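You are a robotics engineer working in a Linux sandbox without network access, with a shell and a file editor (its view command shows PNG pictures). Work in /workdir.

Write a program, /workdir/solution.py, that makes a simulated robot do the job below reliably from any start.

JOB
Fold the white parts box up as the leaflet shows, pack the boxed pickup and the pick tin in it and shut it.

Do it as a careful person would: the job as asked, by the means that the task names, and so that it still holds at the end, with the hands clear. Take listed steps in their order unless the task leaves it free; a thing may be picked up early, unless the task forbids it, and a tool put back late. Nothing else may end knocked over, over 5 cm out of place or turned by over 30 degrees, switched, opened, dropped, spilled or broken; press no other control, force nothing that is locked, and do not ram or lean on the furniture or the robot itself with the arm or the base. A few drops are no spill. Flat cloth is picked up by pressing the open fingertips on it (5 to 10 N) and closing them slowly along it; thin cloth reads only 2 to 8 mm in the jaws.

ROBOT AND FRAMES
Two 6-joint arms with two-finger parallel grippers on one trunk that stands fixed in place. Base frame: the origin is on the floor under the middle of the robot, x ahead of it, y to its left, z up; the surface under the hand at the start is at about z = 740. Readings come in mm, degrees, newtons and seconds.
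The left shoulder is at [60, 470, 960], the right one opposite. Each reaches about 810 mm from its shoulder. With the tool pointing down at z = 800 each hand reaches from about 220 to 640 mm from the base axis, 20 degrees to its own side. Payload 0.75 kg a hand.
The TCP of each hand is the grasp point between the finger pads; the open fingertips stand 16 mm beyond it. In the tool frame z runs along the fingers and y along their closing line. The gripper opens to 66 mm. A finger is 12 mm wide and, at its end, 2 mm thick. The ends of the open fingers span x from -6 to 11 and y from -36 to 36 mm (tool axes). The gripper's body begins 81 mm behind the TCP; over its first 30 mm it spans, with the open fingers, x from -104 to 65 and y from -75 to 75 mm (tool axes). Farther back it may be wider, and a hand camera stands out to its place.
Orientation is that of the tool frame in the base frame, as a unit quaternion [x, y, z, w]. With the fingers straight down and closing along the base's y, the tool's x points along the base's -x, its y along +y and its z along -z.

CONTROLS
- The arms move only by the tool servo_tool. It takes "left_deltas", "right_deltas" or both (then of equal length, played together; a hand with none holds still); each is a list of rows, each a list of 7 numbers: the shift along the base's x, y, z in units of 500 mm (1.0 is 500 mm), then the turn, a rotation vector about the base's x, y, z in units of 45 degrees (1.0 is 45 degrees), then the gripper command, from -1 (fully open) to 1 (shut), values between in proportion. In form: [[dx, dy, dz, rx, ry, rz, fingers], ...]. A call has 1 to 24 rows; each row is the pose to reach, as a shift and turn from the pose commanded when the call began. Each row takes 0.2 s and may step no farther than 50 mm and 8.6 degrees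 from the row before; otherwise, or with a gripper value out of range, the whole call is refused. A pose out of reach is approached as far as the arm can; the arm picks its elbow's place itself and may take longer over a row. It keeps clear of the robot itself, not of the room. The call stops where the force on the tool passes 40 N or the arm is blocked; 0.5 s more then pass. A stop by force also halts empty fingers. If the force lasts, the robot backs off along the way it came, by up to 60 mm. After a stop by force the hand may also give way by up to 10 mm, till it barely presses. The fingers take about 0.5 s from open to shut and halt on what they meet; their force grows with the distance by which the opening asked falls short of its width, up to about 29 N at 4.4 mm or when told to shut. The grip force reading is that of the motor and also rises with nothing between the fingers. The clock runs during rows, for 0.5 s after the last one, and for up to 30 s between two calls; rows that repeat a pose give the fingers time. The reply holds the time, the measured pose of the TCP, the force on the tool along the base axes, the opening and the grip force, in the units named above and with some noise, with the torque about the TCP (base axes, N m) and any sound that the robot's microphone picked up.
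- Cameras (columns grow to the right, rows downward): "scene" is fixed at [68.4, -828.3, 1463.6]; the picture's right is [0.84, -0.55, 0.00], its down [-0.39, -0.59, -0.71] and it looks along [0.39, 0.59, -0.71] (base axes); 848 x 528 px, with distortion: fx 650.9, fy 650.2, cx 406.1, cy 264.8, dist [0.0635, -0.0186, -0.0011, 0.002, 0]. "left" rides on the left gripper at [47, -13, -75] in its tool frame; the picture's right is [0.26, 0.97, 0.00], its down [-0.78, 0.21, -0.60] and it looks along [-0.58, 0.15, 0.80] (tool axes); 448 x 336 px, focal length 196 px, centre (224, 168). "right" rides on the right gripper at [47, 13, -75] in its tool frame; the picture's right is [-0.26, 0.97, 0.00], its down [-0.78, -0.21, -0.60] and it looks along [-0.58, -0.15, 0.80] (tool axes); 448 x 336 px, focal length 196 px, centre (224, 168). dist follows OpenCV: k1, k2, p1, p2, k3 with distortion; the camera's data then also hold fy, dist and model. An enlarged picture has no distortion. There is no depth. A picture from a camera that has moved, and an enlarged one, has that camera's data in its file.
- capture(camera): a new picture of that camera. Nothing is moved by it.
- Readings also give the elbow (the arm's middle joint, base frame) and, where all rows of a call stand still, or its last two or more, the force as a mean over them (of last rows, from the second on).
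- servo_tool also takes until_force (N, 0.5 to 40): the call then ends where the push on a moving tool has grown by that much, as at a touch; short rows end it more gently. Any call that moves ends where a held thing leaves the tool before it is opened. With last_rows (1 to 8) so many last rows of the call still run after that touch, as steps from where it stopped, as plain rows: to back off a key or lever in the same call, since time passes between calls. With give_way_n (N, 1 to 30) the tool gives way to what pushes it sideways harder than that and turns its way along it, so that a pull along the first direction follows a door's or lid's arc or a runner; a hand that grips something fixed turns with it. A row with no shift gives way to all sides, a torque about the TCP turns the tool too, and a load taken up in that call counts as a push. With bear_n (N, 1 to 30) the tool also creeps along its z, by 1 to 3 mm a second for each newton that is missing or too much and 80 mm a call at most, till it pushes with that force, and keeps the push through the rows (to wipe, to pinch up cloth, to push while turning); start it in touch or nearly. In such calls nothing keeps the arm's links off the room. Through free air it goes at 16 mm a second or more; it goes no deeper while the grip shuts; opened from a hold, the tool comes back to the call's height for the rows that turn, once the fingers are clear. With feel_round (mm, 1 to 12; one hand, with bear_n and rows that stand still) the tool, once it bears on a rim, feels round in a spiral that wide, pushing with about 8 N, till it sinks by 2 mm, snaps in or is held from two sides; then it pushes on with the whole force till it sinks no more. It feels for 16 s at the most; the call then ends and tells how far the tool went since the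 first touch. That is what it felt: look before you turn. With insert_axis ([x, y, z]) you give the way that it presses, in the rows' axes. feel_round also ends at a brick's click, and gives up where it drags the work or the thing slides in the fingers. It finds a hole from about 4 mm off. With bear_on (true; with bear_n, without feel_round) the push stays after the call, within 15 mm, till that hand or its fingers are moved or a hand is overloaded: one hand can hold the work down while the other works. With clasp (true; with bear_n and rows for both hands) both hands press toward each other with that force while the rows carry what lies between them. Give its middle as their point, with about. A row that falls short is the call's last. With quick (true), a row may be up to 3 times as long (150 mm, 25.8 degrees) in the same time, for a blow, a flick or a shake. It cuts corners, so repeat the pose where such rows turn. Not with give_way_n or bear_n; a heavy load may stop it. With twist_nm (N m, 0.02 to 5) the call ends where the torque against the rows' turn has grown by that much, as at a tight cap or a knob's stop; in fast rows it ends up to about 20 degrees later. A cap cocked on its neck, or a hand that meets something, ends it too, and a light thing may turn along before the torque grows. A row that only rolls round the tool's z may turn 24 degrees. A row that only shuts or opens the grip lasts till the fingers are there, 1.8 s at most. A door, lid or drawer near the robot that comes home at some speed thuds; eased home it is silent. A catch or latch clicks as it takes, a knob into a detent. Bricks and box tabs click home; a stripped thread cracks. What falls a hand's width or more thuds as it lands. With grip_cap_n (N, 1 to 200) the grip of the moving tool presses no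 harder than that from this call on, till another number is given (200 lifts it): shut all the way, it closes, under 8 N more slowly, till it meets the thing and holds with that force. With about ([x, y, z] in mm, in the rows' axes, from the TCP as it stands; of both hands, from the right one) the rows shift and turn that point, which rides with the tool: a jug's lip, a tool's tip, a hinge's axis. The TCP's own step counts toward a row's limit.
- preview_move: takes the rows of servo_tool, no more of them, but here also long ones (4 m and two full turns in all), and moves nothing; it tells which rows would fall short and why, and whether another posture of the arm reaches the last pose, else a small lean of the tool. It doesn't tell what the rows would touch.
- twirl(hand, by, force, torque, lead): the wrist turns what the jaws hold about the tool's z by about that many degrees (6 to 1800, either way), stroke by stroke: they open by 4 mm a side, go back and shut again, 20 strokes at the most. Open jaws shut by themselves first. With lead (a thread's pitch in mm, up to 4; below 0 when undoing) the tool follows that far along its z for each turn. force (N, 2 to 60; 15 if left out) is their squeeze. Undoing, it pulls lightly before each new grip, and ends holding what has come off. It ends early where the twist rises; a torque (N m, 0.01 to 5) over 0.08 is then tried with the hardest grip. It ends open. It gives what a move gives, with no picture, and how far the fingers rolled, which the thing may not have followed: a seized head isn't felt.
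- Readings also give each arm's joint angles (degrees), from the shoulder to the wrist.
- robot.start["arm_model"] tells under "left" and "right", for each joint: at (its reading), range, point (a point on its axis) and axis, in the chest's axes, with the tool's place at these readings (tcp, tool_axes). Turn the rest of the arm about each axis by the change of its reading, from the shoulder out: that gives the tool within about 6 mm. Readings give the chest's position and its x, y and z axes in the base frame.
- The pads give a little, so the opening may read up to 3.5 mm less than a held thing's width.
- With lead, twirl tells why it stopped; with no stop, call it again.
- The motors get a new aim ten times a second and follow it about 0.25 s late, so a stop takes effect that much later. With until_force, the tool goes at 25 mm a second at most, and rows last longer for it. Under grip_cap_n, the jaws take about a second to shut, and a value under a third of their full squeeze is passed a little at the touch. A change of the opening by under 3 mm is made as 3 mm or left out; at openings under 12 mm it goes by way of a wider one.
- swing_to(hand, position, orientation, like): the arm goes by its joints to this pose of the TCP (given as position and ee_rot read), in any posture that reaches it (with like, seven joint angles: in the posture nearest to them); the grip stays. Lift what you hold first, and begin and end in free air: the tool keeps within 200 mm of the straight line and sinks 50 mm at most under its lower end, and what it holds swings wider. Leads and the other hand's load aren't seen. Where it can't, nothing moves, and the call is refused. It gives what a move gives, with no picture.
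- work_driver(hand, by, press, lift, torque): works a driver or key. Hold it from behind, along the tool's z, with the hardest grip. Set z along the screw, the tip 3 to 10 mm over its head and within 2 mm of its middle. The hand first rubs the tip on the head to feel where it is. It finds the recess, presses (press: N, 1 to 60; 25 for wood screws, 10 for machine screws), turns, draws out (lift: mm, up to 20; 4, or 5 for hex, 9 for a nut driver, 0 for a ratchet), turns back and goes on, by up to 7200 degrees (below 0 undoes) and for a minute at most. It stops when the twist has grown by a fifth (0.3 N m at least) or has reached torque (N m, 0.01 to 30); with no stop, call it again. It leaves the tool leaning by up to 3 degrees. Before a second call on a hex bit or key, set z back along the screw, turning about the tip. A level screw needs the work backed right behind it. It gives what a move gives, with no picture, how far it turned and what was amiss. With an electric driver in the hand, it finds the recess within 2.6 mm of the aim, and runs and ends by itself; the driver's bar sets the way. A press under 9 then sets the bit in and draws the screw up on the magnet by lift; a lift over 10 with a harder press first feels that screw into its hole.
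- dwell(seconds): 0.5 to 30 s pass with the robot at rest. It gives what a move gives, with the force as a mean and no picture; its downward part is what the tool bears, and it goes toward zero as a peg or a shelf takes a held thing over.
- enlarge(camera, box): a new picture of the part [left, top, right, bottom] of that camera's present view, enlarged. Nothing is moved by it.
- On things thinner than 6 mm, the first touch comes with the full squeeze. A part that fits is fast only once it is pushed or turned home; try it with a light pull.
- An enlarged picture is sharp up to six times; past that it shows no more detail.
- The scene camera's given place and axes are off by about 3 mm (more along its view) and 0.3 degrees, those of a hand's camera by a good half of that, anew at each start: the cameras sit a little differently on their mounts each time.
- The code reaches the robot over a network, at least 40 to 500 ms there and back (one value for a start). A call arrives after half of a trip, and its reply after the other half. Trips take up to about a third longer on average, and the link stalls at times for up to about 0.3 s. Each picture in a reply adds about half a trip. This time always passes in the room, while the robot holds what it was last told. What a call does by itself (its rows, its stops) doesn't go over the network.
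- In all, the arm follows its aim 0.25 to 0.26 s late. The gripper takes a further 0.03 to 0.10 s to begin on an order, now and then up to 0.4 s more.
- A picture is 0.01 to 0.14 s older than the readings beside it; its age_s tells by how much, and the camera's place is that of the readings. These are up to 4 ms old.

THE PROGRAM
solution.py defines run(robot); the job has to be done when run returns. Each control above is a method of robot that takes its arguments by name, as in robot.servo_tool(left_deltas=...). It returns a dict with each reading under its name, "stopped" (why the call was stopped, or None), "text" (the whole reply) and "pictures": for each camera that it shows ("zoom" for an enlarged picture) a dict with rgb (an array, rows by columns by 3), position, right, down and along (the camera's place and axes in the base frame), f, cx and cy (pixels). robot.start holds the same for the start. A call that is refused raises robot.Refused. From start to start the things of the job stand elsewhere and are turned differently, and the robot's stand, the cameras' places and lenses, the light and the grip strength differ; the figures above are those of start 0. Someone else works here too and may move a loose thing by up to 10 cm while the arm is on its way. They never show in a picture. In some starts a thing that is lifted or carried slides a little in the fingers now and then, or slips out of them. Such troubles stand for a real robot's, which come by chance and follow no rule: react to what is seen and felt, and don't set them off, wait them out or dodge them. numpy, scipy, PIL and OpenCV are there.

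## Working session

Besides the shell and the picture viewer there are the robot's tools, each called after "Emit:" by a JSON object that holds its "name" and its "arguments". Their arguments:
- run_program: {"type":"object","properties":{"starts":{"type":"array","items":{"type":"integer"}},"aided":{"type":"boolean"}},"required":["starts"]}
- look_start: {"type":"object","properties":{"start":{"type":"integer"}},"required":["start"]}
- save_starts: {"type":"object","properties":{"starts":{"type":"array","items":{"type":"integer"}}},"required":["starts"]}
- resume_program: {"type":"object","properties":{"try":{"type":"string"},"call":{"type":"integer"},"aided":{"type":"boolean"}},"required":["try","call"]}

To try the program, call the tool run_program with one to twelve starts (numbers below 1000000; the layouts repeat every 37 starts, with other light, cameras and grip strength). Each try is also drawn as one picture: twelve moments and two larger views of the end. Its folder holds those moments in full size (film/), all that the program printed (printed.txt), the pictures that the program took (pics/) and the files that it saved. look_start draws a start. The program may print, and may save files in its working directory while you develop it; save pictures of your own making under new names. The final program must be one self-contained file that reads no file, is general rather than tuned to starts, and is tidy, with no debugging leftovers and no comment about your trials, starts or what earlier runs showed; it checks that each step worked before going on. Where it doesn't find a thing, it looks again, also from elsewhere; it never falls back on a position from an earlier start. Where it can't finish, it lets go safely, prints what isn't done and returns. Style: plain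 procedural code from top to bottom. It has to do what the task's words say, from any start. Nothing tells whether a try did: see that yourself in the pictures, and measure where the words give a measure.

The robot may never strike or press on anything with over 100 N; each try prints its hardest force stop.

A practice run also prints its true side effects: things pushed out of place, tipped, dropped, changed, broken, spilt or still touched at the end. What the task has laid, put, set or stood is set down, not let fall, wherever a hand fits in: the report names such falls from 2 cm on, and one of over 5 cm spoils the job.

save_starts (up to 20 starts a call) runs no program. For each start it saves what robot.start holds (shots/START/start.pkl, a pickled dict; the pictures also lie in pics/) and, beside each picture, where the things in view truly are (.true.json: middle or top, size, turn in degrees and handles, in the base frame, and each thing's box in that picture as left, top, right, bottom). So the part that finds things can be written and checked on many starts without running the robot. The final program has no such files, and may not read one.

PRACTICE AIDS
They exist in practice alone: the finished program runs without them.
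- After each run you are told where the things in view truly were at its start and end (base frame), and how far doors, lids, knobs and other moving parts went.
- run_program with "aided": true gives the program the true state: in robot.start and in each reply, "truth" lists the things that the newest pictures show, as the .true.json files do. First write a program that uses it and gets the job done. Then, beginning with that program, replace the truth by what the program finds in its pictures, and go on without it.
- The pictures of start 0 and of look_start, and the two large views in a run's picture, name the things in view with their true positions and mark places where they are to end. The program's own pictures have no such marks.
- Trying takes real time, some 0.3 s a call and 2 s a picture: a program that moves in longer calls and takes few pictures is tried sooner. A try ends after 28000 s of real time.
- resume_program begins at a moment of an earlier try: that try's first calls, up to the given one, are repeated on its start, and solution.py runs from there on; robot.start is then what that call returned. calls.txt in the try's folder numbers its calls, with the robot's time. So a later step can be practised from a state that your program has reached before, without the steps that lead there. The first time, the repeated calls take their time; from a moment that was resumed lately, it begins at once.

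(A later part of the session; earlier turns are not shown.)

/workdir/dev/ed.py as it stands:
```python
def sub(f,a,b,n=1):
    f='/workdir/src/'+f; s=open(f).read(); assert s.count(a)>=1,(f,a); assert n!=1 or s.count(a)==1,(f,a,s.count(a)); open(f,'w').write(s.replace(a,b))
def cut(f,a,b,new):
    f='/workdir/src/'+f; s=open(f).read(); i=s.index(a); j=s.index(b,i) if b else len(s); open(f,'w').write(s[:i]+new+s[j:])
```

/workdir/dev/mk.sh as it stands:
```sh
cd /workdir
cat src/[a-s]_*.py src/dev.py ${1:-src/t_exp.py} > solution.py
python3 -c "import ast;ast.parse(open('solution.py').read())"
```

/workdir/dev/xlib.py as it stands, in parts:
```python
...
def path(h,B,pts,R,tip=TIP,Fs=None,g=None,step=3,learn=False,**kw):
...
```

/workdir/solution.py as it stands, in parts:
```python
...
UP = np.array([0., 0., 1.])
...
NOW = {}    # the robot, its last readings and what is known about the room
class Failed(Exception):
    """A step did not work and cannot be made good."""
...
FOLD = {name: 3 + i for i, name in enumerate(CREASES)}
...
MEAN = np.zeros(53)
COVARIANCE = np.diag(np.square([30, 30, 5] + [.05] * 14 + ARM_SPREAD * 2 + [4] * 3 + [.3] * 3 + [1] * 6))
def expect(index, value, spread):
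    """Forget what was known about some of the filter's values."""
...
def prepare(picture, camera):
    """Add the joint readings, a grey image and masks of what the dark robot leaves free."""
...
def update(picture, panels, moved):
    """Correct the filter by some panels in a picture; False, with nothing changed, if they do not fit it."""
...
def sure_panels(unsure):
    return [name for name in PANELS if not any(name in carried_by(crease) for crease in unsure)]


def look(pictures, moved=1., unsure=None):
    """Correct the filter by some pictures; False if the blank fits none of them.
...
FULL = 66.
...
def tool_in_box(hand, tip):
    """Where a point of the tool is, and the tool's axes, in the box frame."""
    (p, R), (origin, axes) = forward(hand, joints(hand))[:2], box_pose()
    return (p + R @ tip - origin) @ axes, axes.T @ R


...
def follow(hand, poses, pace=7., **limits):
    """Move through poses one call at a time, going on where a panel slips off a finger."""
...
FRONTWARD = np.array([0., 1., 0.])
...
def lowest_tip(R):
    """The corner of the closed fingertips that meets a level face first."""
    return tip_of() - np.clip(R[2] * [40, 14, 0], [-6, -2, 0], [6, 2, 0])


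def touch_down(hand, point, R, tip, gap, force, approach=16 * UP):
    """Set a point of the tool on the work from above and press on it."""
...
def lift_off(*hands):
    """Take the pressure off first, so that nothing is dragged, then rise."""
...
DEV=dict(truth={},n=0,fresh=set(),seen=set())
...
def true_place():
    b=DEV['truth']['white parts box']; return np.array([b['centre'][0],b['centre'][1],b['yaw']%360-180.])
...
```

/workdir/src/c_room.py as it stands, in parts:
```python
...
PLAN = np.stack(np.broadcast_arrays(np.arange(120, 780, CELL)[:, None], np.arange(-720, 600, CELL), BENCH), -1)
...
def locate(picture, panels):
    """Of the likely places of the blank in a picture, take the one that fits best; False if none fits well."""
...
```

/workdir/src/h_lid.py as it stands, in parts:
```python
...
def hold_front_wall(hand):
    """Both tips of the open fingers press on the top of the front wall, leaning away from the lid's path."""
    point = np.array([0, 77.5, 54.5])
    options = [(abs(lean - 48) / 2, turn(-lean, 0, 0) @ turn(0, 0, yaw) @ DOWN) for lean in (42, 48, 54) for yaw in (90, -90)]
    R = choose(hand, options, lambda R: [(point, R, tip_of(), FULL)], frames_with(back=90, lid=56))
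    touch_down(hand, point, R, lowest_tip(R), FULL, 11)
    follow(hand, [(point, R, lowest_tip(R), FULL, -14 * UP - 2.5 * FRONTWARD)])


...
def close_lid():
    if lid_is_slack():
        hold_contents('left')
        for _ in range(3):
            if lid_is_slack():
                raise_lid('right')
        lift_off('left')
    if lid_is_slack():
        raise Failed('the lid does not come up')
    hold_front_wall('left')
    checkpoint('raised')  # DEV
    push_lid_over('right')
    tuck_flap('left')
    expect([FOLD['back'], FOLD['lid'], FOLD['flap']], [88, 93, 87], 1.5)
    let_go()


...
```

View /tmp/m0.png

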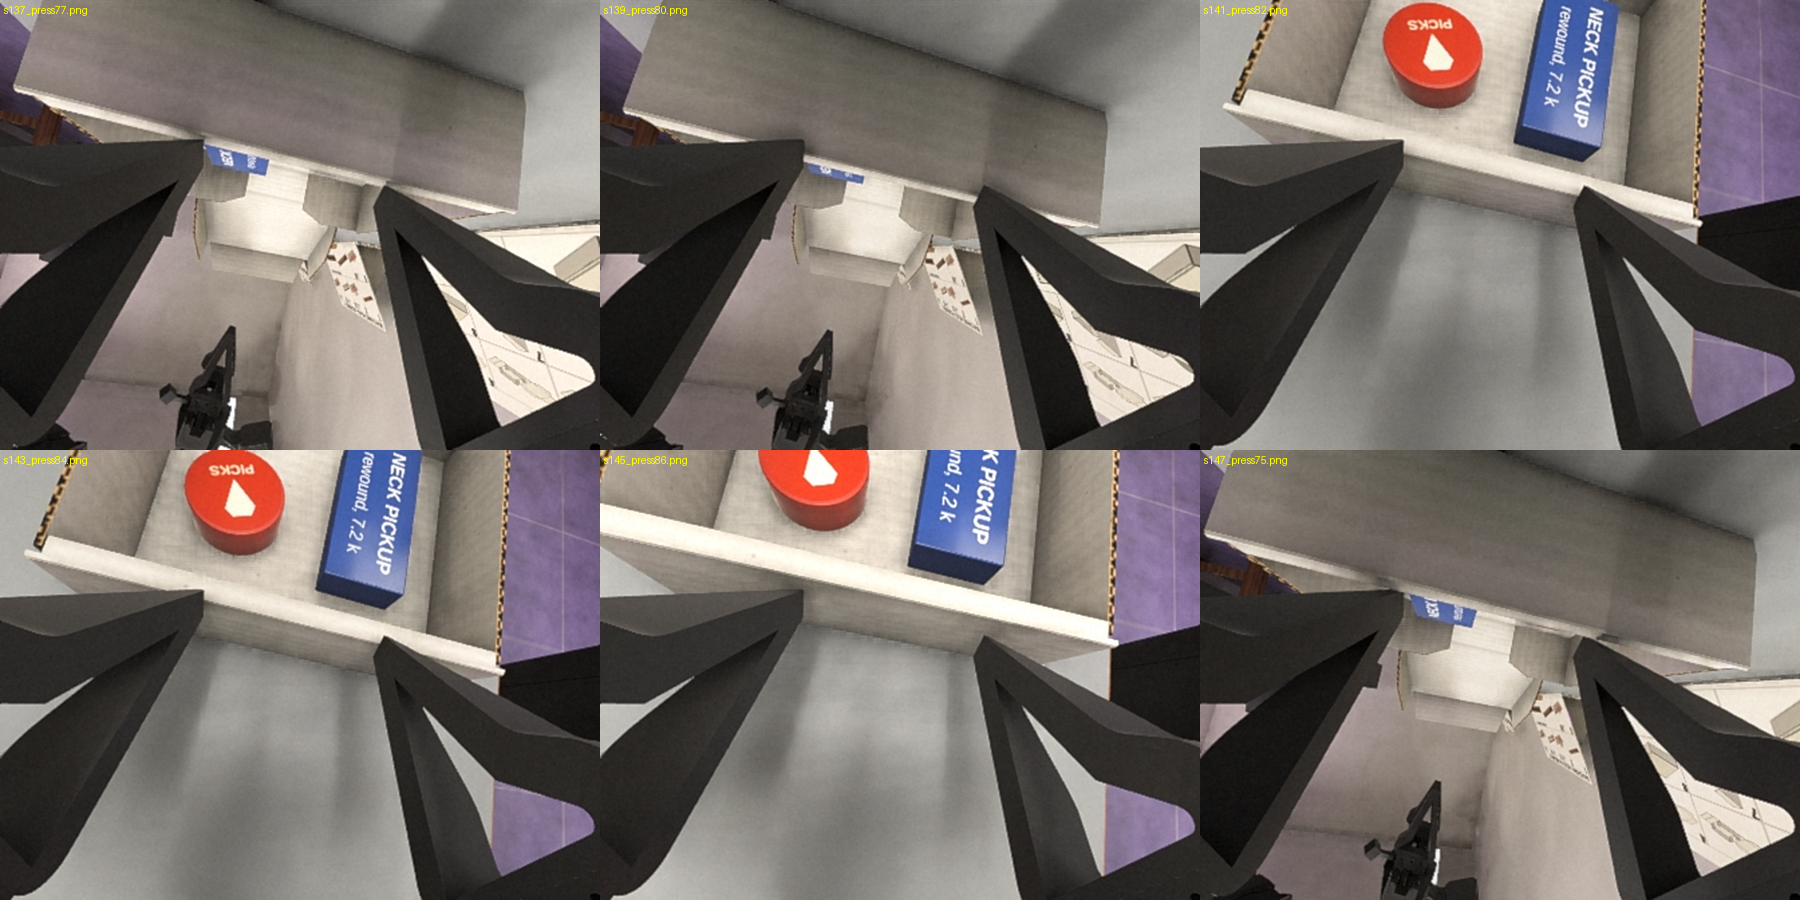

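```bash
cd /workdir; cat src/c_room.py; cat dev/replay.py; sed -n 1,80p src/a_base.py
```

```text
# ---------------------------------------------------------------- seeing the room

CELL = 3.
PLAN = np.stack(np.broadcast_arrays(np.arange(120, 780, CELL)[:, None], np.arange(-720, 600, CELL), BENCH), -1)


def cells(points):
    """Row and column in the plan of the bench."""
    index = np.round((np.asarray(points)[..., :2] - PLAN[0, 0, :2]) / CELL).astype(int)
    return tuple(np.moveaxis(np.clip(index, 0, np.array(PLAN.shape[:2]) - 1), -1, 0))


def disc(radius):
    return cv2.getStructuringElement(cv2.MORPH_ELLIPSE, (2 * radius + 1,) * 2)


def from_above(picture, image):
    return sample(cv2.GaussianBlur(np.float32(image), (0, 0), .7), np.clip(project(picture, PLAN), -9, 9999))


def onto_bench(eye, points, level=BENCH):
    """Where the rays from an eye through some points meet a level."""
    return eye + (points - eye) * (eye[2] - level) / (eye[2] - points[..., 2:])


def search(picture):
    """Likely places (x, y, turn) of the blank, as it is now folded, anywhere on the bench. Directions are complex
    numbers here; squared, they match edges whichever side is the brighter."""
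    slope = np.tensordot([1, 1j], np.gradient(cv2.GaussianBlur(from_above(picture, picture['grey']), (0, 0), 1)), 1)
    slope *= cv2.erode(from_above(picture, picture['free']), disc(1)) / np.maximum(np.abs(slope), .02)
    eye, _, frames = view_of(picture, MEAN)
    place, along, out, face = [column[outlined(eye, frames)] for column in edge_points(eye, frames)]
    at, ahead, outside = [onto_bench(eye, place + step, 0) @ [1, 1j, 0] for step in (0, along, out)]
    normal = np.exp(1j * np.angle(1j * (ahead - at)))
    normal *= np.where(((outside - at) / normal).real > 0, -1, 1)
    spins, scores = np.arange(-180, 180, 2), []
    for spin in np.exp(1j * np.radians(spins)):
        index = tuple(np.clip(np.round(part(at * spin) / CELL).astype(int) + 130, 0, 260) for part in (np.real, np.imag))
        scores.append(0)
        for power, weight in ((1, face[:, 2] > .8), (2, 1)):
            pattern = np.zeros((261, 261), complex)
            np.add.at(pattern, index, weight * (normal * spin) ** power)
            scores[-1] += sum(cv2.filter2D(np.float32(part(slope ** power)), -1, np.float32(part(pattern)),
                                           borderType=cv2.BORDER_CONSTANT) for part in (np.real, np.imag))
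    best, spins, found = np.max(scores, axis=0), spins[np.argmax(scores, axis=0)], []
    for _ in range(12):
        cell = np.unravel_index(best.argmax(), best.shape)
        found.append(np.r_[PLAN[cell][:2], spins[cell]])
        best[np.linalg.norm(PLAN - PLAN[cell], axis=2) < 14] = 0
    return found


def locate(picture, panels):
    """Of the likely places of the blank in a picture, take the one that fits best; False if none fits well."""
    before, spread, fits = MEAN.copy(), COVARIANCE.copy(), []
    for place in search(picture):
        expect(PLACE, place, [30, 30, 5])
        x, _, shown, good = fit_edges(picture, MEAN, panels, 12)
        fits.append((good.sum() / (len(shown) + 20), x[PLACE]))
    share, place = max(fits, key=lambda fit: fit[0])
    log('  locate', picture['camera'], [(round(float(a), 2), b) for a, b in sorted(fits, key=lambda fit: -fit[0])[:3]])  # DEV
    MEAN[:], COVARIANCE[:] = before, spread
    if share > .55:
        expect(PLACE, place, [30, 30, 5])
    return share > .55


def covered_by(picture, bodies, margin):
    """The cells of the plan that some convex bodies (base frame) hide from a picture's camera."""
    mask = np.zeros(PLAN.shape[:2], np.uint8)
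    for body in bodies:
        cv2.fillConvexPoly(mask, cv2.convexHull(np.int32(cells(onto_bench(camera_pose(picture)[0], body))[::-1]).T), 1)
    return cv2.dilate(mask, disc(int(margin / CELL))) > 0


def panel_corners():
    origin, axes = box_pose()
    return [origin + (np.c_[PANELS[name][3], np.zeros(len(PANELS[name][3]))] @ R.T + shift) @ axes.T
            for name, (R, shift) in panel_frames(MEAN[3:17]).items()]


def distance_from(mask):
    """How far each cell of the plan is from a mask; less than nothing inside it."""
    outside, inside = [cv2.distanceTransform(np.uint8(part), cv2.DIST_L2, 5).clip(0, 333) for part in (~mask, mask)]
    return CELL * (outside - inside)


def map_room(picture):
    """Note the bench's front edge, how much bare bench each place has round it, and where the leaflet stands."""
    rgb, visible = from_above(picture, picture['rgb']), from_above(picture, picture['free']) > .99
    own = covered_by(picture, panel_corners() + [item_corners(item, PLACES[item]) for item in PLACES], 12)
    middle = (np.abs(PLAN[..., :2] - [440, -50]) < [110, 380]).all(2)
    rgb = (rgb + 5) / (np.median(rgb[middle & visible & ~own], axis=0) + 5)
    shade = rgb.mean(2)
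    smooth = np.linalg.norm(np.gradient(np.log(cv2.GaussianBlur(shade, (0, 0), .8))), axis=0) < .035
    plain = cv2.morphologyEx(np.uint8(visible & smooth & (np.ptp(rgb, axis=2) < .12 * shade) & ~own), cv2.MORPH_OPEN, disc(2))
    count, labels = cv2.connectedComponents(plain, connectivity=4)
    patches = [labels == k for k in range(1, count)]
    patches = [patch for patch in patches if patch.sum() > 300 and .75 < np.median(shade[patch]) < 1.13]
    bare = np.any([patch for patch in patches if PLAN[patch][:, 0].max() > 330 and PLAN[patch][:, 0].min() < 520], axis=0)
    NOW['edge'] = PLAN[np.argmax(bare.sum(1) > 25), 0, 0] - 2 * CELL
    NOW['room'] = distance_from(~(bare | own & (PLAN[..., 0] > NOW['edge'])))
    bright = np.uint8(~np.any(patches, axis=0) & ~own & (shade > .9) & (PLAN[..., 0] > 480))
    bright = cv2.morphologyEx(cv2.morphologyEx(bright, cv2.MORPH_CLOSE, disc(2)), cv2.MORPH_OPEN, disc(6))
    behind = np.zeros_like(bright)
    for outline in cv2.findContours(bright, cv2.RETR_EXTERNAL, cv2.CHAIN_APPROX_SIMPLE)[0]:
        if cv2.contourArea(outline) > 1000:
            cv2.fillConvexPoly(behind, cv2.convexHull(outline), 1)
    NOW['leaflet'] = distance_from(behind > 0)
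    show_room(picture, bare, behind > 0)  # DEV


# ---------------------------------------------------------------- seeing the things to pack

ITEMS = {       # colour channel, height, width in the jaws, outline
    'pickup': (2, 21., 45., [(47.5 * a, 22.5 * b) for a in (1, -1) for b in (1, -1)]),
    'tin': (0, 19., 50., [(25 * cos(a), 25 * sin(a)) for a in range(0, 360, 12)])}
PLACES = {}     # x, y, turn and the height of what it stands on, base frame
COMPASS = np.array([(cos(a), sin(a)) for a in range(0, 360, 8)])


def item_corners(item, place):
    _, height, _, outline = ITEMS[item]
    return np.array([(*at, z) for at in outline for z in (0, height)]) @ turn(0, 0, place[2]).T + place[[0, 1, 3]]


def coloured(picture, channel, least):
    """Mask of the pixels that are blue (2) or red (0) by at least some share, whatever the colour of the light."""
    rgb = cv2.GaussianBlur(np.float32(picture['rgb']), (0, 0), .7 if least > .1 else 1.2)
    light = np.median(rgb[picture['grey'] > .45], axis=0)
    rgb *= 128 / light
    own, green, other = rgb[..., channel], rgb[..., 1], rgb[..., 2 - channel]
    mask = (own - np.maximum(green, other) > 5 + least * own) & (green - other < (1.2 if channel else .45) * (own - green))
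    return cv2.morphologyEx(np.uint8(mask), cv2.MORPH_CLOSE, disc(2))


def hulls_in(mask):
    """Convex outlines of a mask's larger patches, singly and in groups, since glare may split a thing."""
    patches = cv2.findContours(mask, cv2.RETR_EXTERNAL, cv2.CHAIN_APPROX_NONE)[0]
    patches = sorted((patch for patch in patches if cv2.contourArea(patch) > 25), key=cv2.contourArea, reverse=True)
    groups = [[patch] for patch in patches] + [group for count in (2, 3) for group in itertools.combinations(patches[:5], count)]
    hulls = [(cv2.convexHull(np.vstack(group)), sum(map(cv2.contourArea, group))) for group in groups]
    return [np.float64(hull[:, 0]) for hull, area in hulls if 120 < cv2.contourArea(hull) < 6 * area]


def fit_item(picture, item, outline):
    """The place at which an item fills an outline of pixels, and the mean miss in mm; None if it cannot."""
    eye, R = camera_pose(picture)
    height = ITEMS[item][1]
    ray = R @ [*((outline.mean(0) - [picture['cx'], picture['cy']]) / picture['f']), 1]
    if ray[2] > -.2:
        return None
    middle = onto_bench(eye, eye + ray, BENCH + height)
    origin, axes = box_pose()
    level = BENCH + 2 * HALF_CARD * (np.abs((middle - origin) @ axes)[:2] < 80).all()
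    scale = (middle - eye) @ R[:, 2] / picture['f']
    reach = outline @ COMPASS.T
    clear = sample(picture['open'], (outline[reach.argmax(0)] + 3 * COMPASS)[None])[0] > .99

    def misses(x):
        model = project(picture, item_corners(item, np.r_[x[:3], level])) @ COMPASS.T
        return np.r_[((model.max(0) + x[3] - reach.max(0)) * scale)[clear], 2 * x[3]]

    if clear.mean() < .55:
        return None
    fit = min((least_squares(misses, [*middle[:2], spin, 0], loss='soft_l1', max_nfev=25)
               for spin in ((0, 60, 120) if item == 'pickup' else (0,))), key=lambda fit: fit.cost)
    return np.r_[fit.x[:3], level], np.abs(fit.fun).mean()


def see_item(picture, item):
    """Find an item in a picture, by ever paler colours till it fits well, and note its place."""
    fits = []
    for least in (.14, .08, .04, .01):
        if not any(miss < .8 for _, miss in fits):
            found = [fit_item(picture, item, hull) for hull in hulls_in(coloured(picture, ITEMS[item][0], least))]
            fits += [fit for fit in found if fit and fit[1] < 1.4 and NOW['edge'] + 10 < fit[0][0] < 720 and abs(fit[0][1]) < 450]
    fits.sort(key=lambda fit: fit[1])
    show_item(picture, item, fits[:2])  # DEV
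    if fits:
        PLACES[item] = fits[0][0]
    return bool(fits)

# usage: replay.py RUN first last [draw]
import sys,os,glob,time
src=open('/workdir/solution.py').read(); exec(src)
def log(*a): print(*a)
run_dir=glob.glob(f'/workdir/runs/{sys.argv[1]}*')[0]
nums=[int(a) for a in sys.argv[2].split(',')] if ',' in sys.argv[2] else range(int(sys.argv[2]),int(sys.argv[3])+1)
ims=[]
for n in nums:
    f=f'{run_dir}/p{n:03d}.pkl'
    if not os.path.exists(f): continue
    pics,moved,unsure,m,c,mount,T,seen,js=pickle.load(open(f,'rb'))
    MEAN[:]=m; COVARIANCE[:]=c; NOW['mount']=mount; DEV.update(truth=T,seen=set(seen),offline=True,n=n,ims=[])
    joints=lambda h: js[h][:6]; opening=lambda h: js[h][6] if len(js[h])>6 else 66.
    pics=[prepare(p,p['camera']) for p in pics]
    t=time.time(); look(pics,moved,unsure)
    if 'draw' in sys.argv: ims+=[overlay(*e) for e in DEV['ims'][-len(pics):]]
for i,im in enumerate(ims): Image.fromarray(im).save(f'/tmp/o{i}.png')
if ims: os.system(f"cd /workdir; python3 dev/sheet.py {min(2,len(ims))} {800 if len(ims)>1 else 1000} "+' '.join(f'/tmp/o{i}.png' for i in range(len(ims))))
"""Fold the white parts box, pack the boxed pickup and the pick tin in it, and shut it.

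The blank is followed as a set of hinged panels, fitted to its edges in the pictures; the same fit
gives the errors of the arms and cameras. Each crease is folded far over, so that it springs back to
where it is needed, and is measured before the next. The steps are listed in STEPS, at the end.
Units are mm, degrees and newtons.
"""
import contextlib
import itertools

import cv2
import numpy as np
from scipy.optimize import least_squares
from scipy.spatial.transform import Rotation

HANDS = ('left', 'right')
UP = np.array([0., 0., 1.])
BENCH = 740.
NOW = {}    # the robot, its last readings and what is known about the room


class Failed(Exception):
    """A step did not work and cannot be made good."""


def unit(v):
    v = np.asarray(v, float)
    return v / np.linalg.norm(v)


def turn(*degrees):
    """Rotation matrix of a rotation vector in degrees."""
    return cv2.Rodrigues(np.radians(np.array(degrees, float).ravel()))[0]


def turn_of(R):
    """Rotation vector of a rotation matrix, in degrees."""
    return Rotation.from_matrix(R).as_rotvec(degrees=True)


def sin(degrees):
    return np.sin(np.radians(degrees))


def cos(degrees):
    return np.cos(np.radians(degrees))


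# ---------------------------------------------------------------- the arms' geometry

SHOULDER = {'left': np.array([60., 470, 960]), 'right': np.array([60., -470, 960])}
JOINT_LOW = np.array([-175., -104, 2, -175, -105, -175])
JOINT_HIGH = np.array([175., 70, 178, 175, 126, 175])
FLANGE = np.array([[0., 0, 1], [0, 1, 0], [-1, 0, 0]])
UPPER_ARM, FOREARM, HAND_LENGTH = np.array([60., 0, 300]), 300., 199.8


def forward(hand, q):
    """TCP position and axes at joint angles q, then each joint's axis and a point on it."""
    waist = turn(0, 0, q[0])
    fore = waist @ turn(0, q[1] + q[2] - 90, 0)
    rolled = fore @ turn(q[3], 0, 0)
    palm = rolled @ turn(0, q[4], 0)
    shoulder = SHOULDER[hand]
    elbow = shoulder + waist @ turn(0, q[1], 0) @ UPPER_ARM
    wrist = elbow + FOREARM * fore[:, 0]
    axes = np.array([UP, waist[:, 1], waist[:, 1], fore[:, 0], rolled[:, 1], palm[:, 0]])
    points = np.array([shoulder, shoulder, elbow, wrist, wrist, wrist])
    return wrist + HAND_LENGTH * palm[:, 0], palm @ turn(q[5], 0, 0) @ FLANGE, axes, points


def inverse(hand, p, R):
    """Joint angles for a TCP pose, elbow up and wrist bent down; None if it is too far."""
    w = p - HAND_LENGTH * R[:, 2] - SHOULDER[hand]
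    d, a = np.linalg.norm(w), np.linalg.norm(UPPER_ARM)
    if d >= a + FOREARM:
        return None
    rise = np.arcsin(w[2] / d)
    upper = rise + np.arccos((a * a + d * d - FOREARM ** 2) / (2 * a * d)) + np.arctan2(UPPER_ARM[0], UPPER_ARM[2])
    lower = rise - np.arccos((FOREARM ** 2 + d * d - a * a) / (2 * FOREARM * d))
```

```bash
cd /workdir; cat > /tmp/e.py <<'EOF'
exec(open('/workdir/dev/ed.py').read())
sub('h_lid.py','''    """Both tips of the open fingers press on the top of the front wall, leaning away from the lid's path."""
    point = np.array([0, 77.5, 54.5])
''','''    """The ends of the open fingers press on the outer edge of the front wall, leaning away from the lid's path."""
    point = np.array([0, 80.5, 54.5])
''')
sub('h_lid.py','''    touch_down(hand, point, R, lowest_tip(R), FULL, 11)
    follow(hand, [(point, R, lowest_tip(R), FULL, -14 * UP - 2.5 * FRONTWARD)])
''','''    for _ in range(3):
        touch_down(hand, point, R, lowest_tip(R), FULL, 11)
        follow(hand, [(point, R, lowest_tip(R), FULL, -14 * UP - 2.5 * FRONTWARD)])
        _, forward_by, height = tool_in_box(hand, lowest_tip(R))[0]
        if forward_by > 76.5 and height > 45:
            return
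        lift_off(hand)
    raise Failed(f'the {hand} hand slips off the front wall')
''')
sub('c_room.py','''    """Likely places (x, y, turn) of the blank, as it is now folded, anywhere on the bench. Directions are complex
    numbers here; squared, they match edges whichever side is the brighter."""
''','''    """Likely places (x, y, turn) of the blank as it is now folded: at first anywhere on the bench, later round where
    it was. Directions are complex numbers here; squared, they match edges whichever side is the brighter."""
    farthest, most_turn = (160, 40) if 'room' in NOW else (999, 180)
''')
sub('c_room.py','''    spins, scores = np.arange(-180, 180, 2), []
''','''    spins, scores = MEAN[2] + np.arange(-most_turn, most_turn, 2), []
''')
sub('c_room.py','''    for _ in range(12):
        cell = np.unravel''','''    best[np.linalg.norm(PLAN[..., :2] - MEAN[:2], axis=2) > farthest] = 0
    for _ in range(12):
        cell = np.unravel''')
EOF
python3 /tmp/e.py; sh dev/mk.sh
cat > dev/relocate.py <<'EOF'
import sys,glob,json,time
exec(open('/workdir/solution.py').read())
def log(*a): print(*a)
def load(run,name):
    d=json.load(open(f'runs/{run}/pics/{name}.json')); d['rgb']=np.array(Image.open(f'runs/{run}/pics/{name}.png').convert('RGB')); return d
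for run,n,names,sprung in (('070_start161',137,['761_scene','765_left','760_zoom'],(45,20)),('070_start156',164,['1016_scene','1020_right','1025_left','1015_zoom'],(45,20))):
  for guess in (None,sprung):
    for name in names:
        pics,moved,unsure,m,c,mount,T,seen,js=pickle.load(open(f'runs/{run}/p{n:03d}.pkl','rb'))
        MEAN[:]=m; COVARIANCE[:]=c; NOW['mount']=mount; NOW['room']=1; DEV.update(truth=T,seen=set(seen),offline=True,n=n,ims=[])
        joints=lambda h: js[h][:6]; opening=lambda h: js[h][6]
        if guess: expect([FOLD['back'],FOLD['lid']],guess,5)
        cam=name.split('_')[1].replace('zoom','scene'); p=prepare(load(run,name),cam)
        print(run,name,guess,'true',true_place())
        if locate(p,sure_panels(unsure)): look([p],1,unsure)
EOF
cat runs/070_start161/pics/761_scene.json | head -30; python3 dev/relocate.py
```

```text
{"position": [231.4, 78.7, 1739.7], "right": [-0.4372, -0.8994, 0.0], "down": [-0.8735, 0.4246, -0.2382], "along": [0.2142, -0.1041, -0.9712], "f": 473.7, "cx": 406.1, "cy": 264.8, "fy": 473.2, "dist": [0.0635, -0.0186, -0.0011, 0.002, 0], "model": "radial", "age_s": 0.024}070_start161 761_scene None true [388.  51.   1.]
  locate scene [(0.61, array([377.3,  28.4,   1.8])), (0.58, array([334.5,  52. ,   0.2])), (0.57, array([ 336.5, -113.4,    0.5]))]
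  look137 s41/44 s312/422 B=38~2(34) L=-2~3(-0) P=85~1(57) box=[384.8  38.2   1.8] off=[ -3.2 -12.8   0.8] BAD
070_start161 765_left None true [388.  51.   1.]
  locate left [(0.18, array([ 383.5, -179.9,   10.9])), (0.0, array([ 378. , -201. ,    2.4])), (0.0, array([ 363. , -198. ,   10.4]))]
070_start161 760_zoom None true [388.  51.   1.]
  locate scene [(0.62, array([ 337. , -121.8,    0.4])), (0.62, array([335.7,  52.1,   0.4])), (0.62, array([335.8,  34.4,   0.4]))]
  look137 s54/67 s100/248 B=72~5(34) L=96~5(-0) P=32~5(57) box=[ 337.1 -121.8    0.4] off=[ -50.9 -172.8   -0.6] BAD
070_start161 761_scene (45, 20) true [388.  51.   1.]
  locate scene [(0.89, array([384.5,  51.1,   1.7])), (0.89, array([384.4,  51. ,   1.7])), (0.89, array([384.5,  51.1,   1.7]))]
  look137 s215/220 s373/380 B=38~2(34) L=-7~3(-0) P=79~2(57) box=[384.3  50.9   1.7] off=[-3.7 -0.1  0.7] BAD
070_start161 765_left (45, 20) true [388.  51.   1.]
  locate left [(0.19, array([ 384.9, -172.4,    5.1])), (0.0, array([369. ,  33. ,  -1.6])), (0.0, array([396. , -36. ,  -5.6]))]
070_start161 760_zoom (45, 20) true [388.  51.   1.]
  locate scene [(0.82, array([384.3,  51.3,   1.7])), (0.55, array([377.9,  51.2,   1.8])), (0.55, array([384.9,  34.4,   1.7]))]
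  look137 s195/220 s365/391 B=35~1(34) L=-0~2(-0) P=56~1(57) box=[384.2  51.3   1.7] off=[-3.8  0.3  0.7]
070_start156 1016_scene None true [384.  14.   8.]
  locate scene [(0.5, array([401.4, -69.2,   6.6])), (0.43, array([411.4, -92.5, -14. ])), (0.29, array([520.9,  32.8,   1.3]))]
070_start156 1020_right None true [384.  14.   8.]
  locate right [(0.16, array([484.3,  21.5,  -0.7])), (0.11, array([ 526.8, -116.6,   18.6])), (0.11, array([463.9, -27.5,  -4.4]))]
070_start156 1025_left None true [384.  14.   8.]
  locate left [(0.29, array([435.3,  36.5,   8.2])), (0.27, array([481.5,  23.2,   0.3])), (0.17, array([468.2, -97.4,   8.6]))]
070_start156 1015_zoom None true [384.  14.   8.]
  locate scene [(0.43, array([400.1, -70.8,   8.4])), (0.42, array([396.5, -45.9,   8. ])), (0.34, array([401.1, -54.8,   6.2]))]
070_start156 1016_scene (45, 20) true [384.  14.   8.]
  locate scene [(0.68, array([387.6,  22.7,   8. ])), (0.67, array([387.9,  23. ,   7.9])), (0.67, array([387.4,  21.8,   8. ]))]
  look164 s95/111 s226/258 T=88~2(94) I=92~1(85) B=42~1(44) L=20~1(18) P=51~2(54) box=[387.   21.1   8.2] off=[3.  7.1 0.2] BAD
070_start156 1020_right (45, 20) true [384.  14.   8.]
  locate right [(0.57, array([386.8,  19.3,   7.1])), (0.47, array([371.5, -38.8,   9.4])), (0.4, array([399. , -37.9,  12.6]))]
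  look164 r66/95 r88/137 T=88~1(94) I=92~1(85) B=42~2(44) L=20~3(18) P=53~2(54) box=[386.6  19.    7.3] off=[ 2.6  5.  -0.7] BAD
070_start156 1025_left (45, 20) true [384.  14.   8.]
  locate left [(0.42, array([384. ,  29. ,   7.8])), (0.36, array([364.6,  26.3,   8.1])), (0.36, array([364.6,  26.3,   8.1]))]
070_start156 1015_zoom (45, 20) true [384.  14.   8.]
  locate scene [(0.83, array([387.3,  19.6,   7.8])), (0.82, array([387.5,  20. ,   7.8])), (0.73, array([391.9,  20.6,   7.9]))]
  look164 s112/115 s208/239 T=88~1(94) I=93~1(85) B=44~1(44) L=18~1(18) P=53~1(54) box=[387.3  19.2   7.9] off=[ 3.3  5.2 -0.1] BAD
```

```bash
cd /workdir; cat src/f_fold.py
```

```text
# ---------------------------------------------------------------- sliding the blank

def slide(goal, force):
    """Press closed fingertips on the blank and slide it toward a place (x, y, turn); turning takes both hands.
    False if they are stopped."""
    shift, spin = np.r_[goal[:2] - MEAN[:2], 0] @ turn(0, 0, MEAN[2]), np.clip(goal[2] - MEAN[2], -35, 35)
    front = [(0, 110), (0, 165), (55, 110), (55, 165)] if angle('front') + angle('top') < 2 else []
    empty = not any(packed(item) for item in PLACES)

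    def grip(hand, spots):
        return easiest(hand, holds(hand, spots), lambda option: [
            (point, option[1], tip_of(), 0) for point in (option[0], turn(0, 0, spin) @ option[0] + shift)])

    grips = {'left': grip('left', front + [(0, 20), (35, 20)] * empty), 'right': grip('right', [(0, -210), (0, -160), (35, -210)])}
    if abs(spin) < 2.5 or min(margin for margin, _ in grips.values()) < 3:
        spin = 0.
        grips = {'right': grip('right', [(0, -20), (35, -20)] * empty + [(0, -160), (0, -210)])}
        if grips['right'][0] < 3:
            grips = {'left': grip('left', [(0, -20), (35, -20)] * empty + front)}
    log('  slide', MEAN[:3], goal, {hand: round(grip[0]) for hand, grip in grips.items()})  # DEV
    count, plans = int(max(2, (np.linalg.norm(shift) + 4 * abs(spin)) / 8)), {}
    for hand, (margin, hold) in grips.items():
        if margin < 0:
            raise Failed('no hand can slide the box')
        touch_down(hand, *hold, lowest_tip(hold[1]), 0, force)
    for hand, (_, (point, R)) in grips.items():
        path = [turn(0, 0, part * spin) @ point + part * shift for part in np.linspace(0, 1, count + 1)]
        plans[hand] = [step_at(hand, b, R, lowest_tip(R), 0, force * (.45 * unit(b - a) - UP)) for a, b in zip(path, path[1:])]
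        plans[hand].append(step_at(hand, path[-1], R, lowest_tip(R), 0, -force * UP))
    done = play(plans)
    for hand in grips: rep('  slid', hand)  # DEV
    lift_off(*grips)
    if done:
        MEAN[PLACE] = goal[0], goal[1], MEAN[2] + spin
    return done


def work_x(panel=''):
    """The floor's x for work on a panel: well on the bench, and for the far ones well off the leaflet."""
    room = NOW['leaflet'][cells([(540, y) for y in range(-280, 80, 20)])].min() if panel.startswith('far') else 99
    return max(392 - np.clip(50 - room, 0, 36), NOW['edge'] + 98)


def bring_to(y, panel=''):
    """Slide the blank, square to the bench, to where a panel is in reach."""
    goal = np.array([work_x(panel), y, 0])
    if not panel.startswith('far') and NOW['leaflet'][cells(in_box(np.vstack(panel_corners())) + goal)].min() < 5:
        goal[1] = max(y, FRONT_WORK)
    along = np.mean(PANELS[panel][3], 0)[1] if panel.startswith('near') else 0
    force, anew = 9., NOW.pop('retrying', False)
    for attempt in range(8):
        miss = MEAN[PLACE] - goal
        too_near = miss[0] - along * sin(miss[2]) < -12
        if (np.abs(miss) < [12, 20, 6]).all() and not too_near and (attempt or not anew):
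            return
        let_go()
        inside = {item: in_box(PLACES[item][[0, 1, 3]]) for item in PLACES if packed(item)}
        if not slide(goal + [6 * (too_near and along != 0), 0, 0], force):
            force = max(4, force - 3)
        park(*HANDS)
        find_blank()
        for item, spot in inside.items():
            PLACES[item][:2] = MEAN[:2] + (turn(0, 0, MEAN[2]) @ spot)[:2]
    raise Failed('the box does not slide to its place')


# ---------------------------------------------------------------- folding with one hand
# One fingertip presses on the card inside a crease. The other takes the panel by its cut edge,
# and the hand rolls about the first. Card springs back to about 0.6 of a fold, so it takes a
# few bites, and the last one folds the panel far over.

PINCHES = {     # crease: a point on it, the way out from it, the panel's width, the hand's dip toward its edge
    'far side': ((86.5, -15), (1, 0), 51.7, 4.), 'near side': ((-86.5, -15), (-1, 0), 51.7, 3.6),
    'far wing': ((82.5, -222), (1, 0), 44., 2.8), 'near wing': ((-82.5, -222), (-1, 0), 44., 2.8),
    'flap': ((0, -287), (0, -1), 44.7, 2.8), 'top': ((0, 132.5), (0, 1), 56.8, 3.2)}


def bite(hand, crease, fold, overfold, attempt):
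    """Roll up a panel that stands at the angle fold, a high one to overfold; gives where it should come to rest.
    The hand dips toward the edge of a panel that still lies flat, and differently at each attempt."""
    hinge, out, width, dip = PINCHES[crease]
    out = np.r_[out, 0.]
    reach, depth = width * cos(fold) + HALF_CARD * sin(fold), max(0, width * sin(fold) - 3)
    spare = 5 if fold < 55 else 9
    inset = np.clip(FULL - spare - reach, 5, 12 if fold < 10 else 45)
    most = min(42, np.degrees(np.arctan2(27, inset)))
    anchor = np.r_[hinge, 2 * HALF_CARD] - inset * out
    gap = min(FULL, inset + reach + spare)

    def sticking(roll):
        """The panel's angle while its edge stays on the finger where it was taken."""
        return roll + np.degrees(np.arcsin(min(.95, (depth + inset * sin(roll)) / width)))

    def span(roll, fold):
        """The opening at which the outer finger holds the panel at an angle."""
        if fold - roll < 90:
            return width * cos(fold - roll) + HALF_CARD * sin(fold - roll) + inset * cos(roll) - 3 * sin(roll)
        return (HALF_CARD + inset * sin(fold) + 3.3 * cos(fold)) / sin(fold - roll)

    def pose(option, roll, gap):
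        finger, sideways = option
        tip = tip_of(gap, finger) + [6 * finger * np.sign(sideways), 0, 0]
        return anchor, leaning(out, finger, -roll, sideways), tip, gap

    def steps(stages, squeeze):
        return {hand: [step_at(hand, *pose(option, roll, gap)[:3], max(0, gap - squeeze), (roll / 14 - 17) * UP)
                       for roll, gap in stages]}

    rolling = [(roll, span(roll, sticking(roll))) for roll in np.linspace(0, most, 18)]
    while -width * cos(overfold) > inset - 2 + (width * sin(overfold) - HALF_CARD) * sin(most) / cos(most):
        overfold -= 1
    closing = [(most, gap) for gap in np.linspace(rolling[-1][1], span(most, overfold), 9)[1:]] if fold > 32 else []
    option = choose(hand, SIDEWAYS, lambda option: [pose(option, *stage) for stage in [(0, gap)] + rolling[5::4] + closing[-1:]],
                    least=-4 * (crease == 'near wing'))
    tilt = np.interp(fold, [2, 10], [-dip + (0, .8, -.7)[attempt % 3], 0])
    touch_down(hand, *pose(option, tilt, gap), 17)
    rep(f'bite {crease} {fold:.0f}', hand, pose(option, 0, gap)[2])  # DEV
    if not closing:
        play(steps([(tilt, inset + reach)], FULL), grip_cap_n=10.5)
        log(f'  gripped {opening(hand)} expected {inset + reach:.1f}')  # DEV
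        play(steps(rolling if fold < 12 else rolling[1::2], FULL))
    elif play(steps([(0, inset + reach)] + rolling[1::2], 2), grip_cap_n=10):
        play(steps(closing, 2), grip_cap_n=18)
    rep(f'done inset {inset:.0f}', hand, pose(option, 0, opening(hand))[2])  # DEV
    tip = pose(option, 0, FULL)[2]
    for _ in range(3):
        gap = min(FULL, opening(hand) + 2)
        anchor, R = tool_in_box(hand, pose(option, 0, gap)[2])
        plan = [step_at(hand, anchor, R, pose(option, 0, gap)[2], gap, -5 * UP)
                for gap in np.linspace(gap, FULL, 2 + int((FULL - gap) / 7))[1:]]
        plan = line(hand, anchor + 3 * UP, R, tip, FULL, after=plan + plan[-1:])
        away = above(hand, anchor - 45 * R[:, 2] + 45 * UP, R, tip, 0)
        if play({hand: line(hand, away, R, tip, FULL, pace=20, after=plan)}):
            break
    return max(fold, .6 * (overfold if closing else sticking(most)) - 6)


def fold_up(hand, crease, goal, overfold, y):
    """Bite after bite, till the panel rests at the goal's angle or higher."""
    for attempt in itertools.count():
        if angle(crease) >= goal:
            return
        if attempt == 10:
            raise Failed(f'the {crease} does not stay up')
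        bring_to(y, crease)
        fold = angle(crease)
        rest = bite(hand, crease, fold, overfold, attempt)
        ears = {ear: (-26, angle(ear), 4) for ear in carried_by(crease)[1:] if rest > 60}
        measure(hand, **{crease: (max(fold - 15, -2), rest, min(rest + 14, 97))}, **ears)


def curl_inner_wall():
    """Two bites bend the inner wall up far enough for a fingertip to get under it."""
    for attempt in range(5):
        fold = angle('top') + angle('inner')
        if fold >= 13:
            return
        bring_to(FRONT_WORK)
        bite('left', 'top', fold, 100, attempt)
        expect(FOLD['top'], 4 if fold < 4 else 9, .5)
        measure('left', inner=(-10, angle('top'), 30))
    raise Failed('the inner wall does not come up')


# ---------------------------------------------------------------- folding with both hands

def press_side(hand, side, overfold):
    """Closed fingertips press a standing side wall far over, so that it springs back to upright; gives how far."""
    s = 1 if side == 'far' else -1
    inward = np.array([-s, 0, 0.])

    def pose(R, fold, force):
        along, across = sin(fold) * UP - cos(fold) * inward, sin(fold) * inward + cos(fold) * UP
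        return np.array([s * 86.5, -15, HALF_CARD]) + 43 * along - HALF_CARD * across, R, tip_of(), 0, force * across

    start = min(52, angle(side + ' side') - 18)
    options = [(abs(lean) / 3 + abs(back) / 3, turn(lean, 0, 0) @ turn(0, back, 0) @ turn(0, 0, yaw) @ DOWN)
               for lean in (0, 12, 24) for back in (0, -12) for yaw in (90, -90)]
    R = choose(hand, options, lambda R: [pose(R, fold, 0)[:4] for fold in (start, 170)])
    fly(hand, *pose(R, start, 0)[:4], check=True)
    play({hand: through(hand, [pose(R, *stage) for stage in ((70, 0), (90, .5), (110, 1.5), (130, 2.5), (145, 4))])})
    for force in range(5, 27, 2):
        free = play({hand: through(hand, [pose(R, overfold + 2, force)])})
        u, _, z = tool_in_box(hand, tip_of())[0]
        fold = 183 - np.degrees(np.arctan2(z - HALF_CARD, 86.5 - abs(u)))
        if force > 12: rep(f'press {side} {force} {fold:.1f}', hand)  # DEV
        if not free or fold > overfold - .7:
            break
    play({hand: through(hand, [pose(R, *stage) for stage in ((150, 2), (130, 1), (110, 0), (90, 0), (65, 0))])})
    play({hand: rise(hand, 95)})
    measure(hand, **{side + ' side': (68, 89, 98)}, **{f'{side} {end} ear': (-44, -26, 0) for end in ('front', 'back')})
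    return fold


def fold_ear(hand, side, end):
    """Low down, the outer finger sweeps an ear in; then the inner one pinches it flat to the side wall."""
    s, e = (1 if side == 'far' else -1), (1 if end == 'front' else -1)
    inward, onward = np.array([-s, 0, 0.]), np.array([0, e, 0.])
    ear = f'{side} {end} ear'

    def pose(option, outer, fold, gap, force=0.):
        """One finger's corner on the ear's outer face; the inner one has the other outside the wall."""
        finger, lean = option
        along, across = sin(fold) * inward + cos(fold) * onward, cos(fold) * inward - sin(fold) * onward
        point = np.array([s * 86.5, e * 79, 9.5 + 15 * sin(lean)]) + 44 * along - HALF_CARD * across
        gap += 0 if outer else 44 * sin(fold)
        R = leaning(inward, finger, -4 if outer else 4, s * e * lean)
        tip = tip_of(gap, finger if outer else -finger) - [6 * np.sign(onward @ R[:, 0]), 0, 0]
        return point, R, tip, gap, force * across

    sweep = [(True, min(angle(ear), -28) - 24, 44), (True, 0, 36, .5)] + [(True, fold, 30, 1.2) for fold in range(20, 101, 20)]
    sweep += [(True, fold, 30) for fold in (80, 55, 30)]
    pinch = [(False, max(angle(ear), 50) - 25, 17)] + [(False, fold, 9, 1) for fold in (60, 80, 100)]
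    pinch += [(False, 120, 6), (False, 140, 4), (False, 158, 2), (False, 175, 0), (False, 176, 0), (False, 177, 0)]
    pinch += [(False, 150, 8), (False, 120, 12), (False, 95, 14), (False, 70, 15)]
    stroke = sweep if angle(ear) < 42 else pinch
    options = [(abs(lean - 20) / 2, (finger, lean)) for finger in (1, -1) for lean in (12, 20, 28)]
    option = choose(hand, options, lambda option: [pose(option, *stage)[:4] for stage in stroke[::3]])
    fly(hand, *pose(option, *stroke[0])[:4], height=80, check=True)
    for first in range(1, len(stroke), 3):
        for _ in range(2):
            if play({hand: through(hand, [pose(option, *stage) for stage in stroke[first:first + 3]])}, grip_cap_n=15):
                break
            if first > 6:
                break
        rep(ear, hand, pose(option, *stroke[first:first + 3][-1])[2])  # DEV
    play({hand: rise(hand, 95)})
    wall = {side + ' side': (78, angle(side + ' side'), 94)}
    measure(hand, **wall, **{ear: (-36, 53, 70) if stroke is sweep else (30, 95, 104)})


def on_inner_wall(option, folds, along, force=0., off=0., low=14.):
    """One fingertip on the inner wall's outer face, some way along from its crease; the other backs the front wall, low down."""
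    finger, sideways = option
    frames = panel_frames(np.r_[folds, np.zeros(11)])
    axes, shift = frames['inner']
    point = axes @ [0, 139.5 + along, -HALF_CARD] + shift + off * FRONTWARD
    across, up = 83.1 - point[1], point[2] - low
    if sum(folds) < 165:
        lean, gap = np.interp(folds[0], [0, 60], [42, 55]), np.interp(folds[0], [15, 75], [0, FULL])
    else:
        lean, gap = np.clip(np.degrees(np.arctan2(up, across)), 0, 55), min(FULL, np.hypot(up, across))
    return point, leaning(FRONTWARD, finger, lean, sideways), tip_of(gap, finger), gap, force * axes[:, 2]


def on_front_wall(option, fold, force=0., off=0.):
    """The lower fingertip on the front wall's outer face, with the upper one well over the inner wall."""
    finger, sideways = option
    axes, shift = frames_with(front=fold)['front']
    point = axes @ [0, 81.6 + 36, -HALF_CARD] + shift + off * FRONTWARD
    return point, leaning(FRONTWARD, finger, 55, sideways), tip_of(FULL, -finger), FULL, force * axes[:, 2]


def stroke_front(hand, stages, folds=()):
    """Push the front wall through some folds, if any, then the inner wall through some stages."""
    def poses(option):
        return [on_front_wall(option, *fold) for fold in folds] + [on_inner_wall(option, *stage) for stage in stages]

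    option = choose(hand, SIDEWAYS, lambda option: [pose[:4] for pose in poses(option)[::3]],
                    frames_with(front=90, top=90, inner=90))
    fly(hand, *poses(option)[0][:4], check=True)
    follow(hand, poses(option)[1:], grip_cap_n=200)
    return option


def raise_front(hand):
    """A fingertip under the curled inner wall raises the front wall, far enough for it to stay half up."""
    front, top, inner = now = angle('front'), angle('top'), angle('inner')
    stages = [(now, 36, 0, 32), (now, 36, .5, 8)]
    stages += [((fold, top + 9, inner + 14), 36, 1.5) for fold in (15, 30, 45, 60, 74, 86) if fold > front]
    stroke_front(hand, stages + [((fold, top + 3, inner + 4), 36) for fold in (58, 28)])
    play({hand: rise(hand, 140)})
    expect(FOLD['top'], top + 5, 2)
    measure(hand, front=(front, 44, 60), inner=(inner - 8, inner + 3, inner + 20))


def break_wall_top(hand):
    """Clamp the inner wall and the narrow top together and bend them over, so that the top's crease gives.
    It would else stay stiff and leave all the fold to its neighbour."""
    def pose(option, front, top, inner, gap, along=3.):
        finger, sideways = option
        frames = frames_with(front=front, top=top, inner=inner)
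        axes, shift = frames['top' if along < 7 else 'inner']
        R = leaning(FRONTWARD, finger, 90 - front - top - inner, sideways)
        return axes @ [0, 132.5 + along, 0] + shift, R, tip_of() + [6 * finger * np.sign(sideways), 0, 0], gap, NO_PUSH

    front, top, inner = now = angle('front'), angle('top'), angle('inner')
    bent = [(40, fold, 0, 0) for fold in (35, 50) if fold > top + inner] + [(35, 65, 0, 0), (30, 80, 0, 0)]
    stages = [(*now, 56, 75), (*now, 46, 30), (*now, 30), (front, top + inner, 0, 0)] + bent
    stages += [(38, 55, 0, 0), (42, 40, 4, 0), (42, 38, 8, 44), (42, 38, 8, 56, 75)]
    option = choose(hand, SIDEWAYS, lambda option: [pose(option, *stage)[:4] for stage in stages])
    fly(hand, *pose(option, *stages[0])[:4], height=130)
    follow(hand, [pose(option, *stage) for stage in stages[1:]], grip_cap_n=200)
    expect(FOLD['inner'], min(inner, 12), 3)
    measure(hand, front=(25, 42, 56), top=(0, 40, 56))


def pinch_front(hand, finger, sideways):
    """Close the double wall. The hand rocks as it squeezes, to lift the tabs, which would else wedge on the floor."""
    height = tool_in_box(hand, tip_of(opening(hand), finger))[0][2]

    def rock(lean, gap):
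        point = np.array([0, 83.1 - max(gap, min(opening(hand), gap + 12), 8) / 2, height])
        play({hand: line(hand, point, leaning(FRONTWARD, finger, lean, sideways), tip_of(), gap, least=4)})
        fine(f'pinch {lean}')  # DEV

    for lean, gap in ((-2, 28), (2, 20), (6, 12), (6, 0), (0, 0)):
        rock(lean, gap)
    for _ in range(4):
        if opening(hand) > 9.5:
            for lean in (-6, 0, 7, 0):
                rock(lean, 0)
    return height


def roll_front(hand):
    """Roll the inner wall over the ears, pinch the double wall and drag its tabs into their slots; False if it does not close."""
    front, top, inner = now = angle('front'), angle('top'), angle('inner')
    if top + inner < 75:
        folds, stages = [], [(now, 22, 0, 25), (now, 22, .5, 5)]
        stages += [((fold, top + 5, inner + 5), 22, 1.5) for fold in (62, 76) if fold > front]
        stages += [((86, max(top + 5, 42), 32), 22, 2), ((87, 60, 32), 23, 3), ((87, 78, 32), 26, 3), ((88, 86, 38), 34, 2)]
    else:
        folds = [(40, 0, 36), (40, 0), (55, 1), (72, 2), (90, 3.5)]
        stages = [((90, 50, 38), 32, 0, 0, 32), ((90, 64, 48), 36, .5, 0, 28), ((90, 74, 50), 40, 1, 0, 20)]
    finger, sideways = stroke_front(hand, stages + [((90, 84, 52), 43), ((90, 86, 64), 43)], folds)
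    point, R = np.array([0, 78.5, pinch_front(hand, finger, sideways)]), leaning(FRONTWARD, finger, 0, sideways)
    closed = 6 < opening(hand) < 11
    if closed:
        for down, force, squeeze in ((0, 8, 18), (2, 14, 18), (4, 16, 14), (6, 14, 10)):
            play({hand: line(hand, point - down * UP, R, tip_of(), 0, -force * UP, least=5)}, grip_cap_n=squeeze)
            fine('drag')  # DEV
        play({hand: line(hand, point - 6 * UP, R, tip_of(), 30, -6 * UP, least=3)})
    else:
        play({hand: line(hand, point, R, tip_of(), 56, least=5)})
    play({hand: rise(hand, 95)})
    fine('up')  # DEV
    return closed


def lock_front(hand):
    """Press the top of the double wall square over each tab; True if both have clicked into their slots."""
    for u in (47, -47):
        point = np.array([u, 76.5, 55.])
        R = choose(hand, postures(hand, point, (-90, 90)), lambda R: [(point, R, tip_of(), 0)])
        touch_down(hand, point, R, lowest_tip(R), 0, 3)
        for force in (12, 20, 25, 25):
            if not play({hand: line(hand, point, R, lowest_tip(R), 0, -force * UP, least=5)}):
                break
        fine('lock')  # DEV
        lift_off(hand)
    return NOW['clicks'] >= 2
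```

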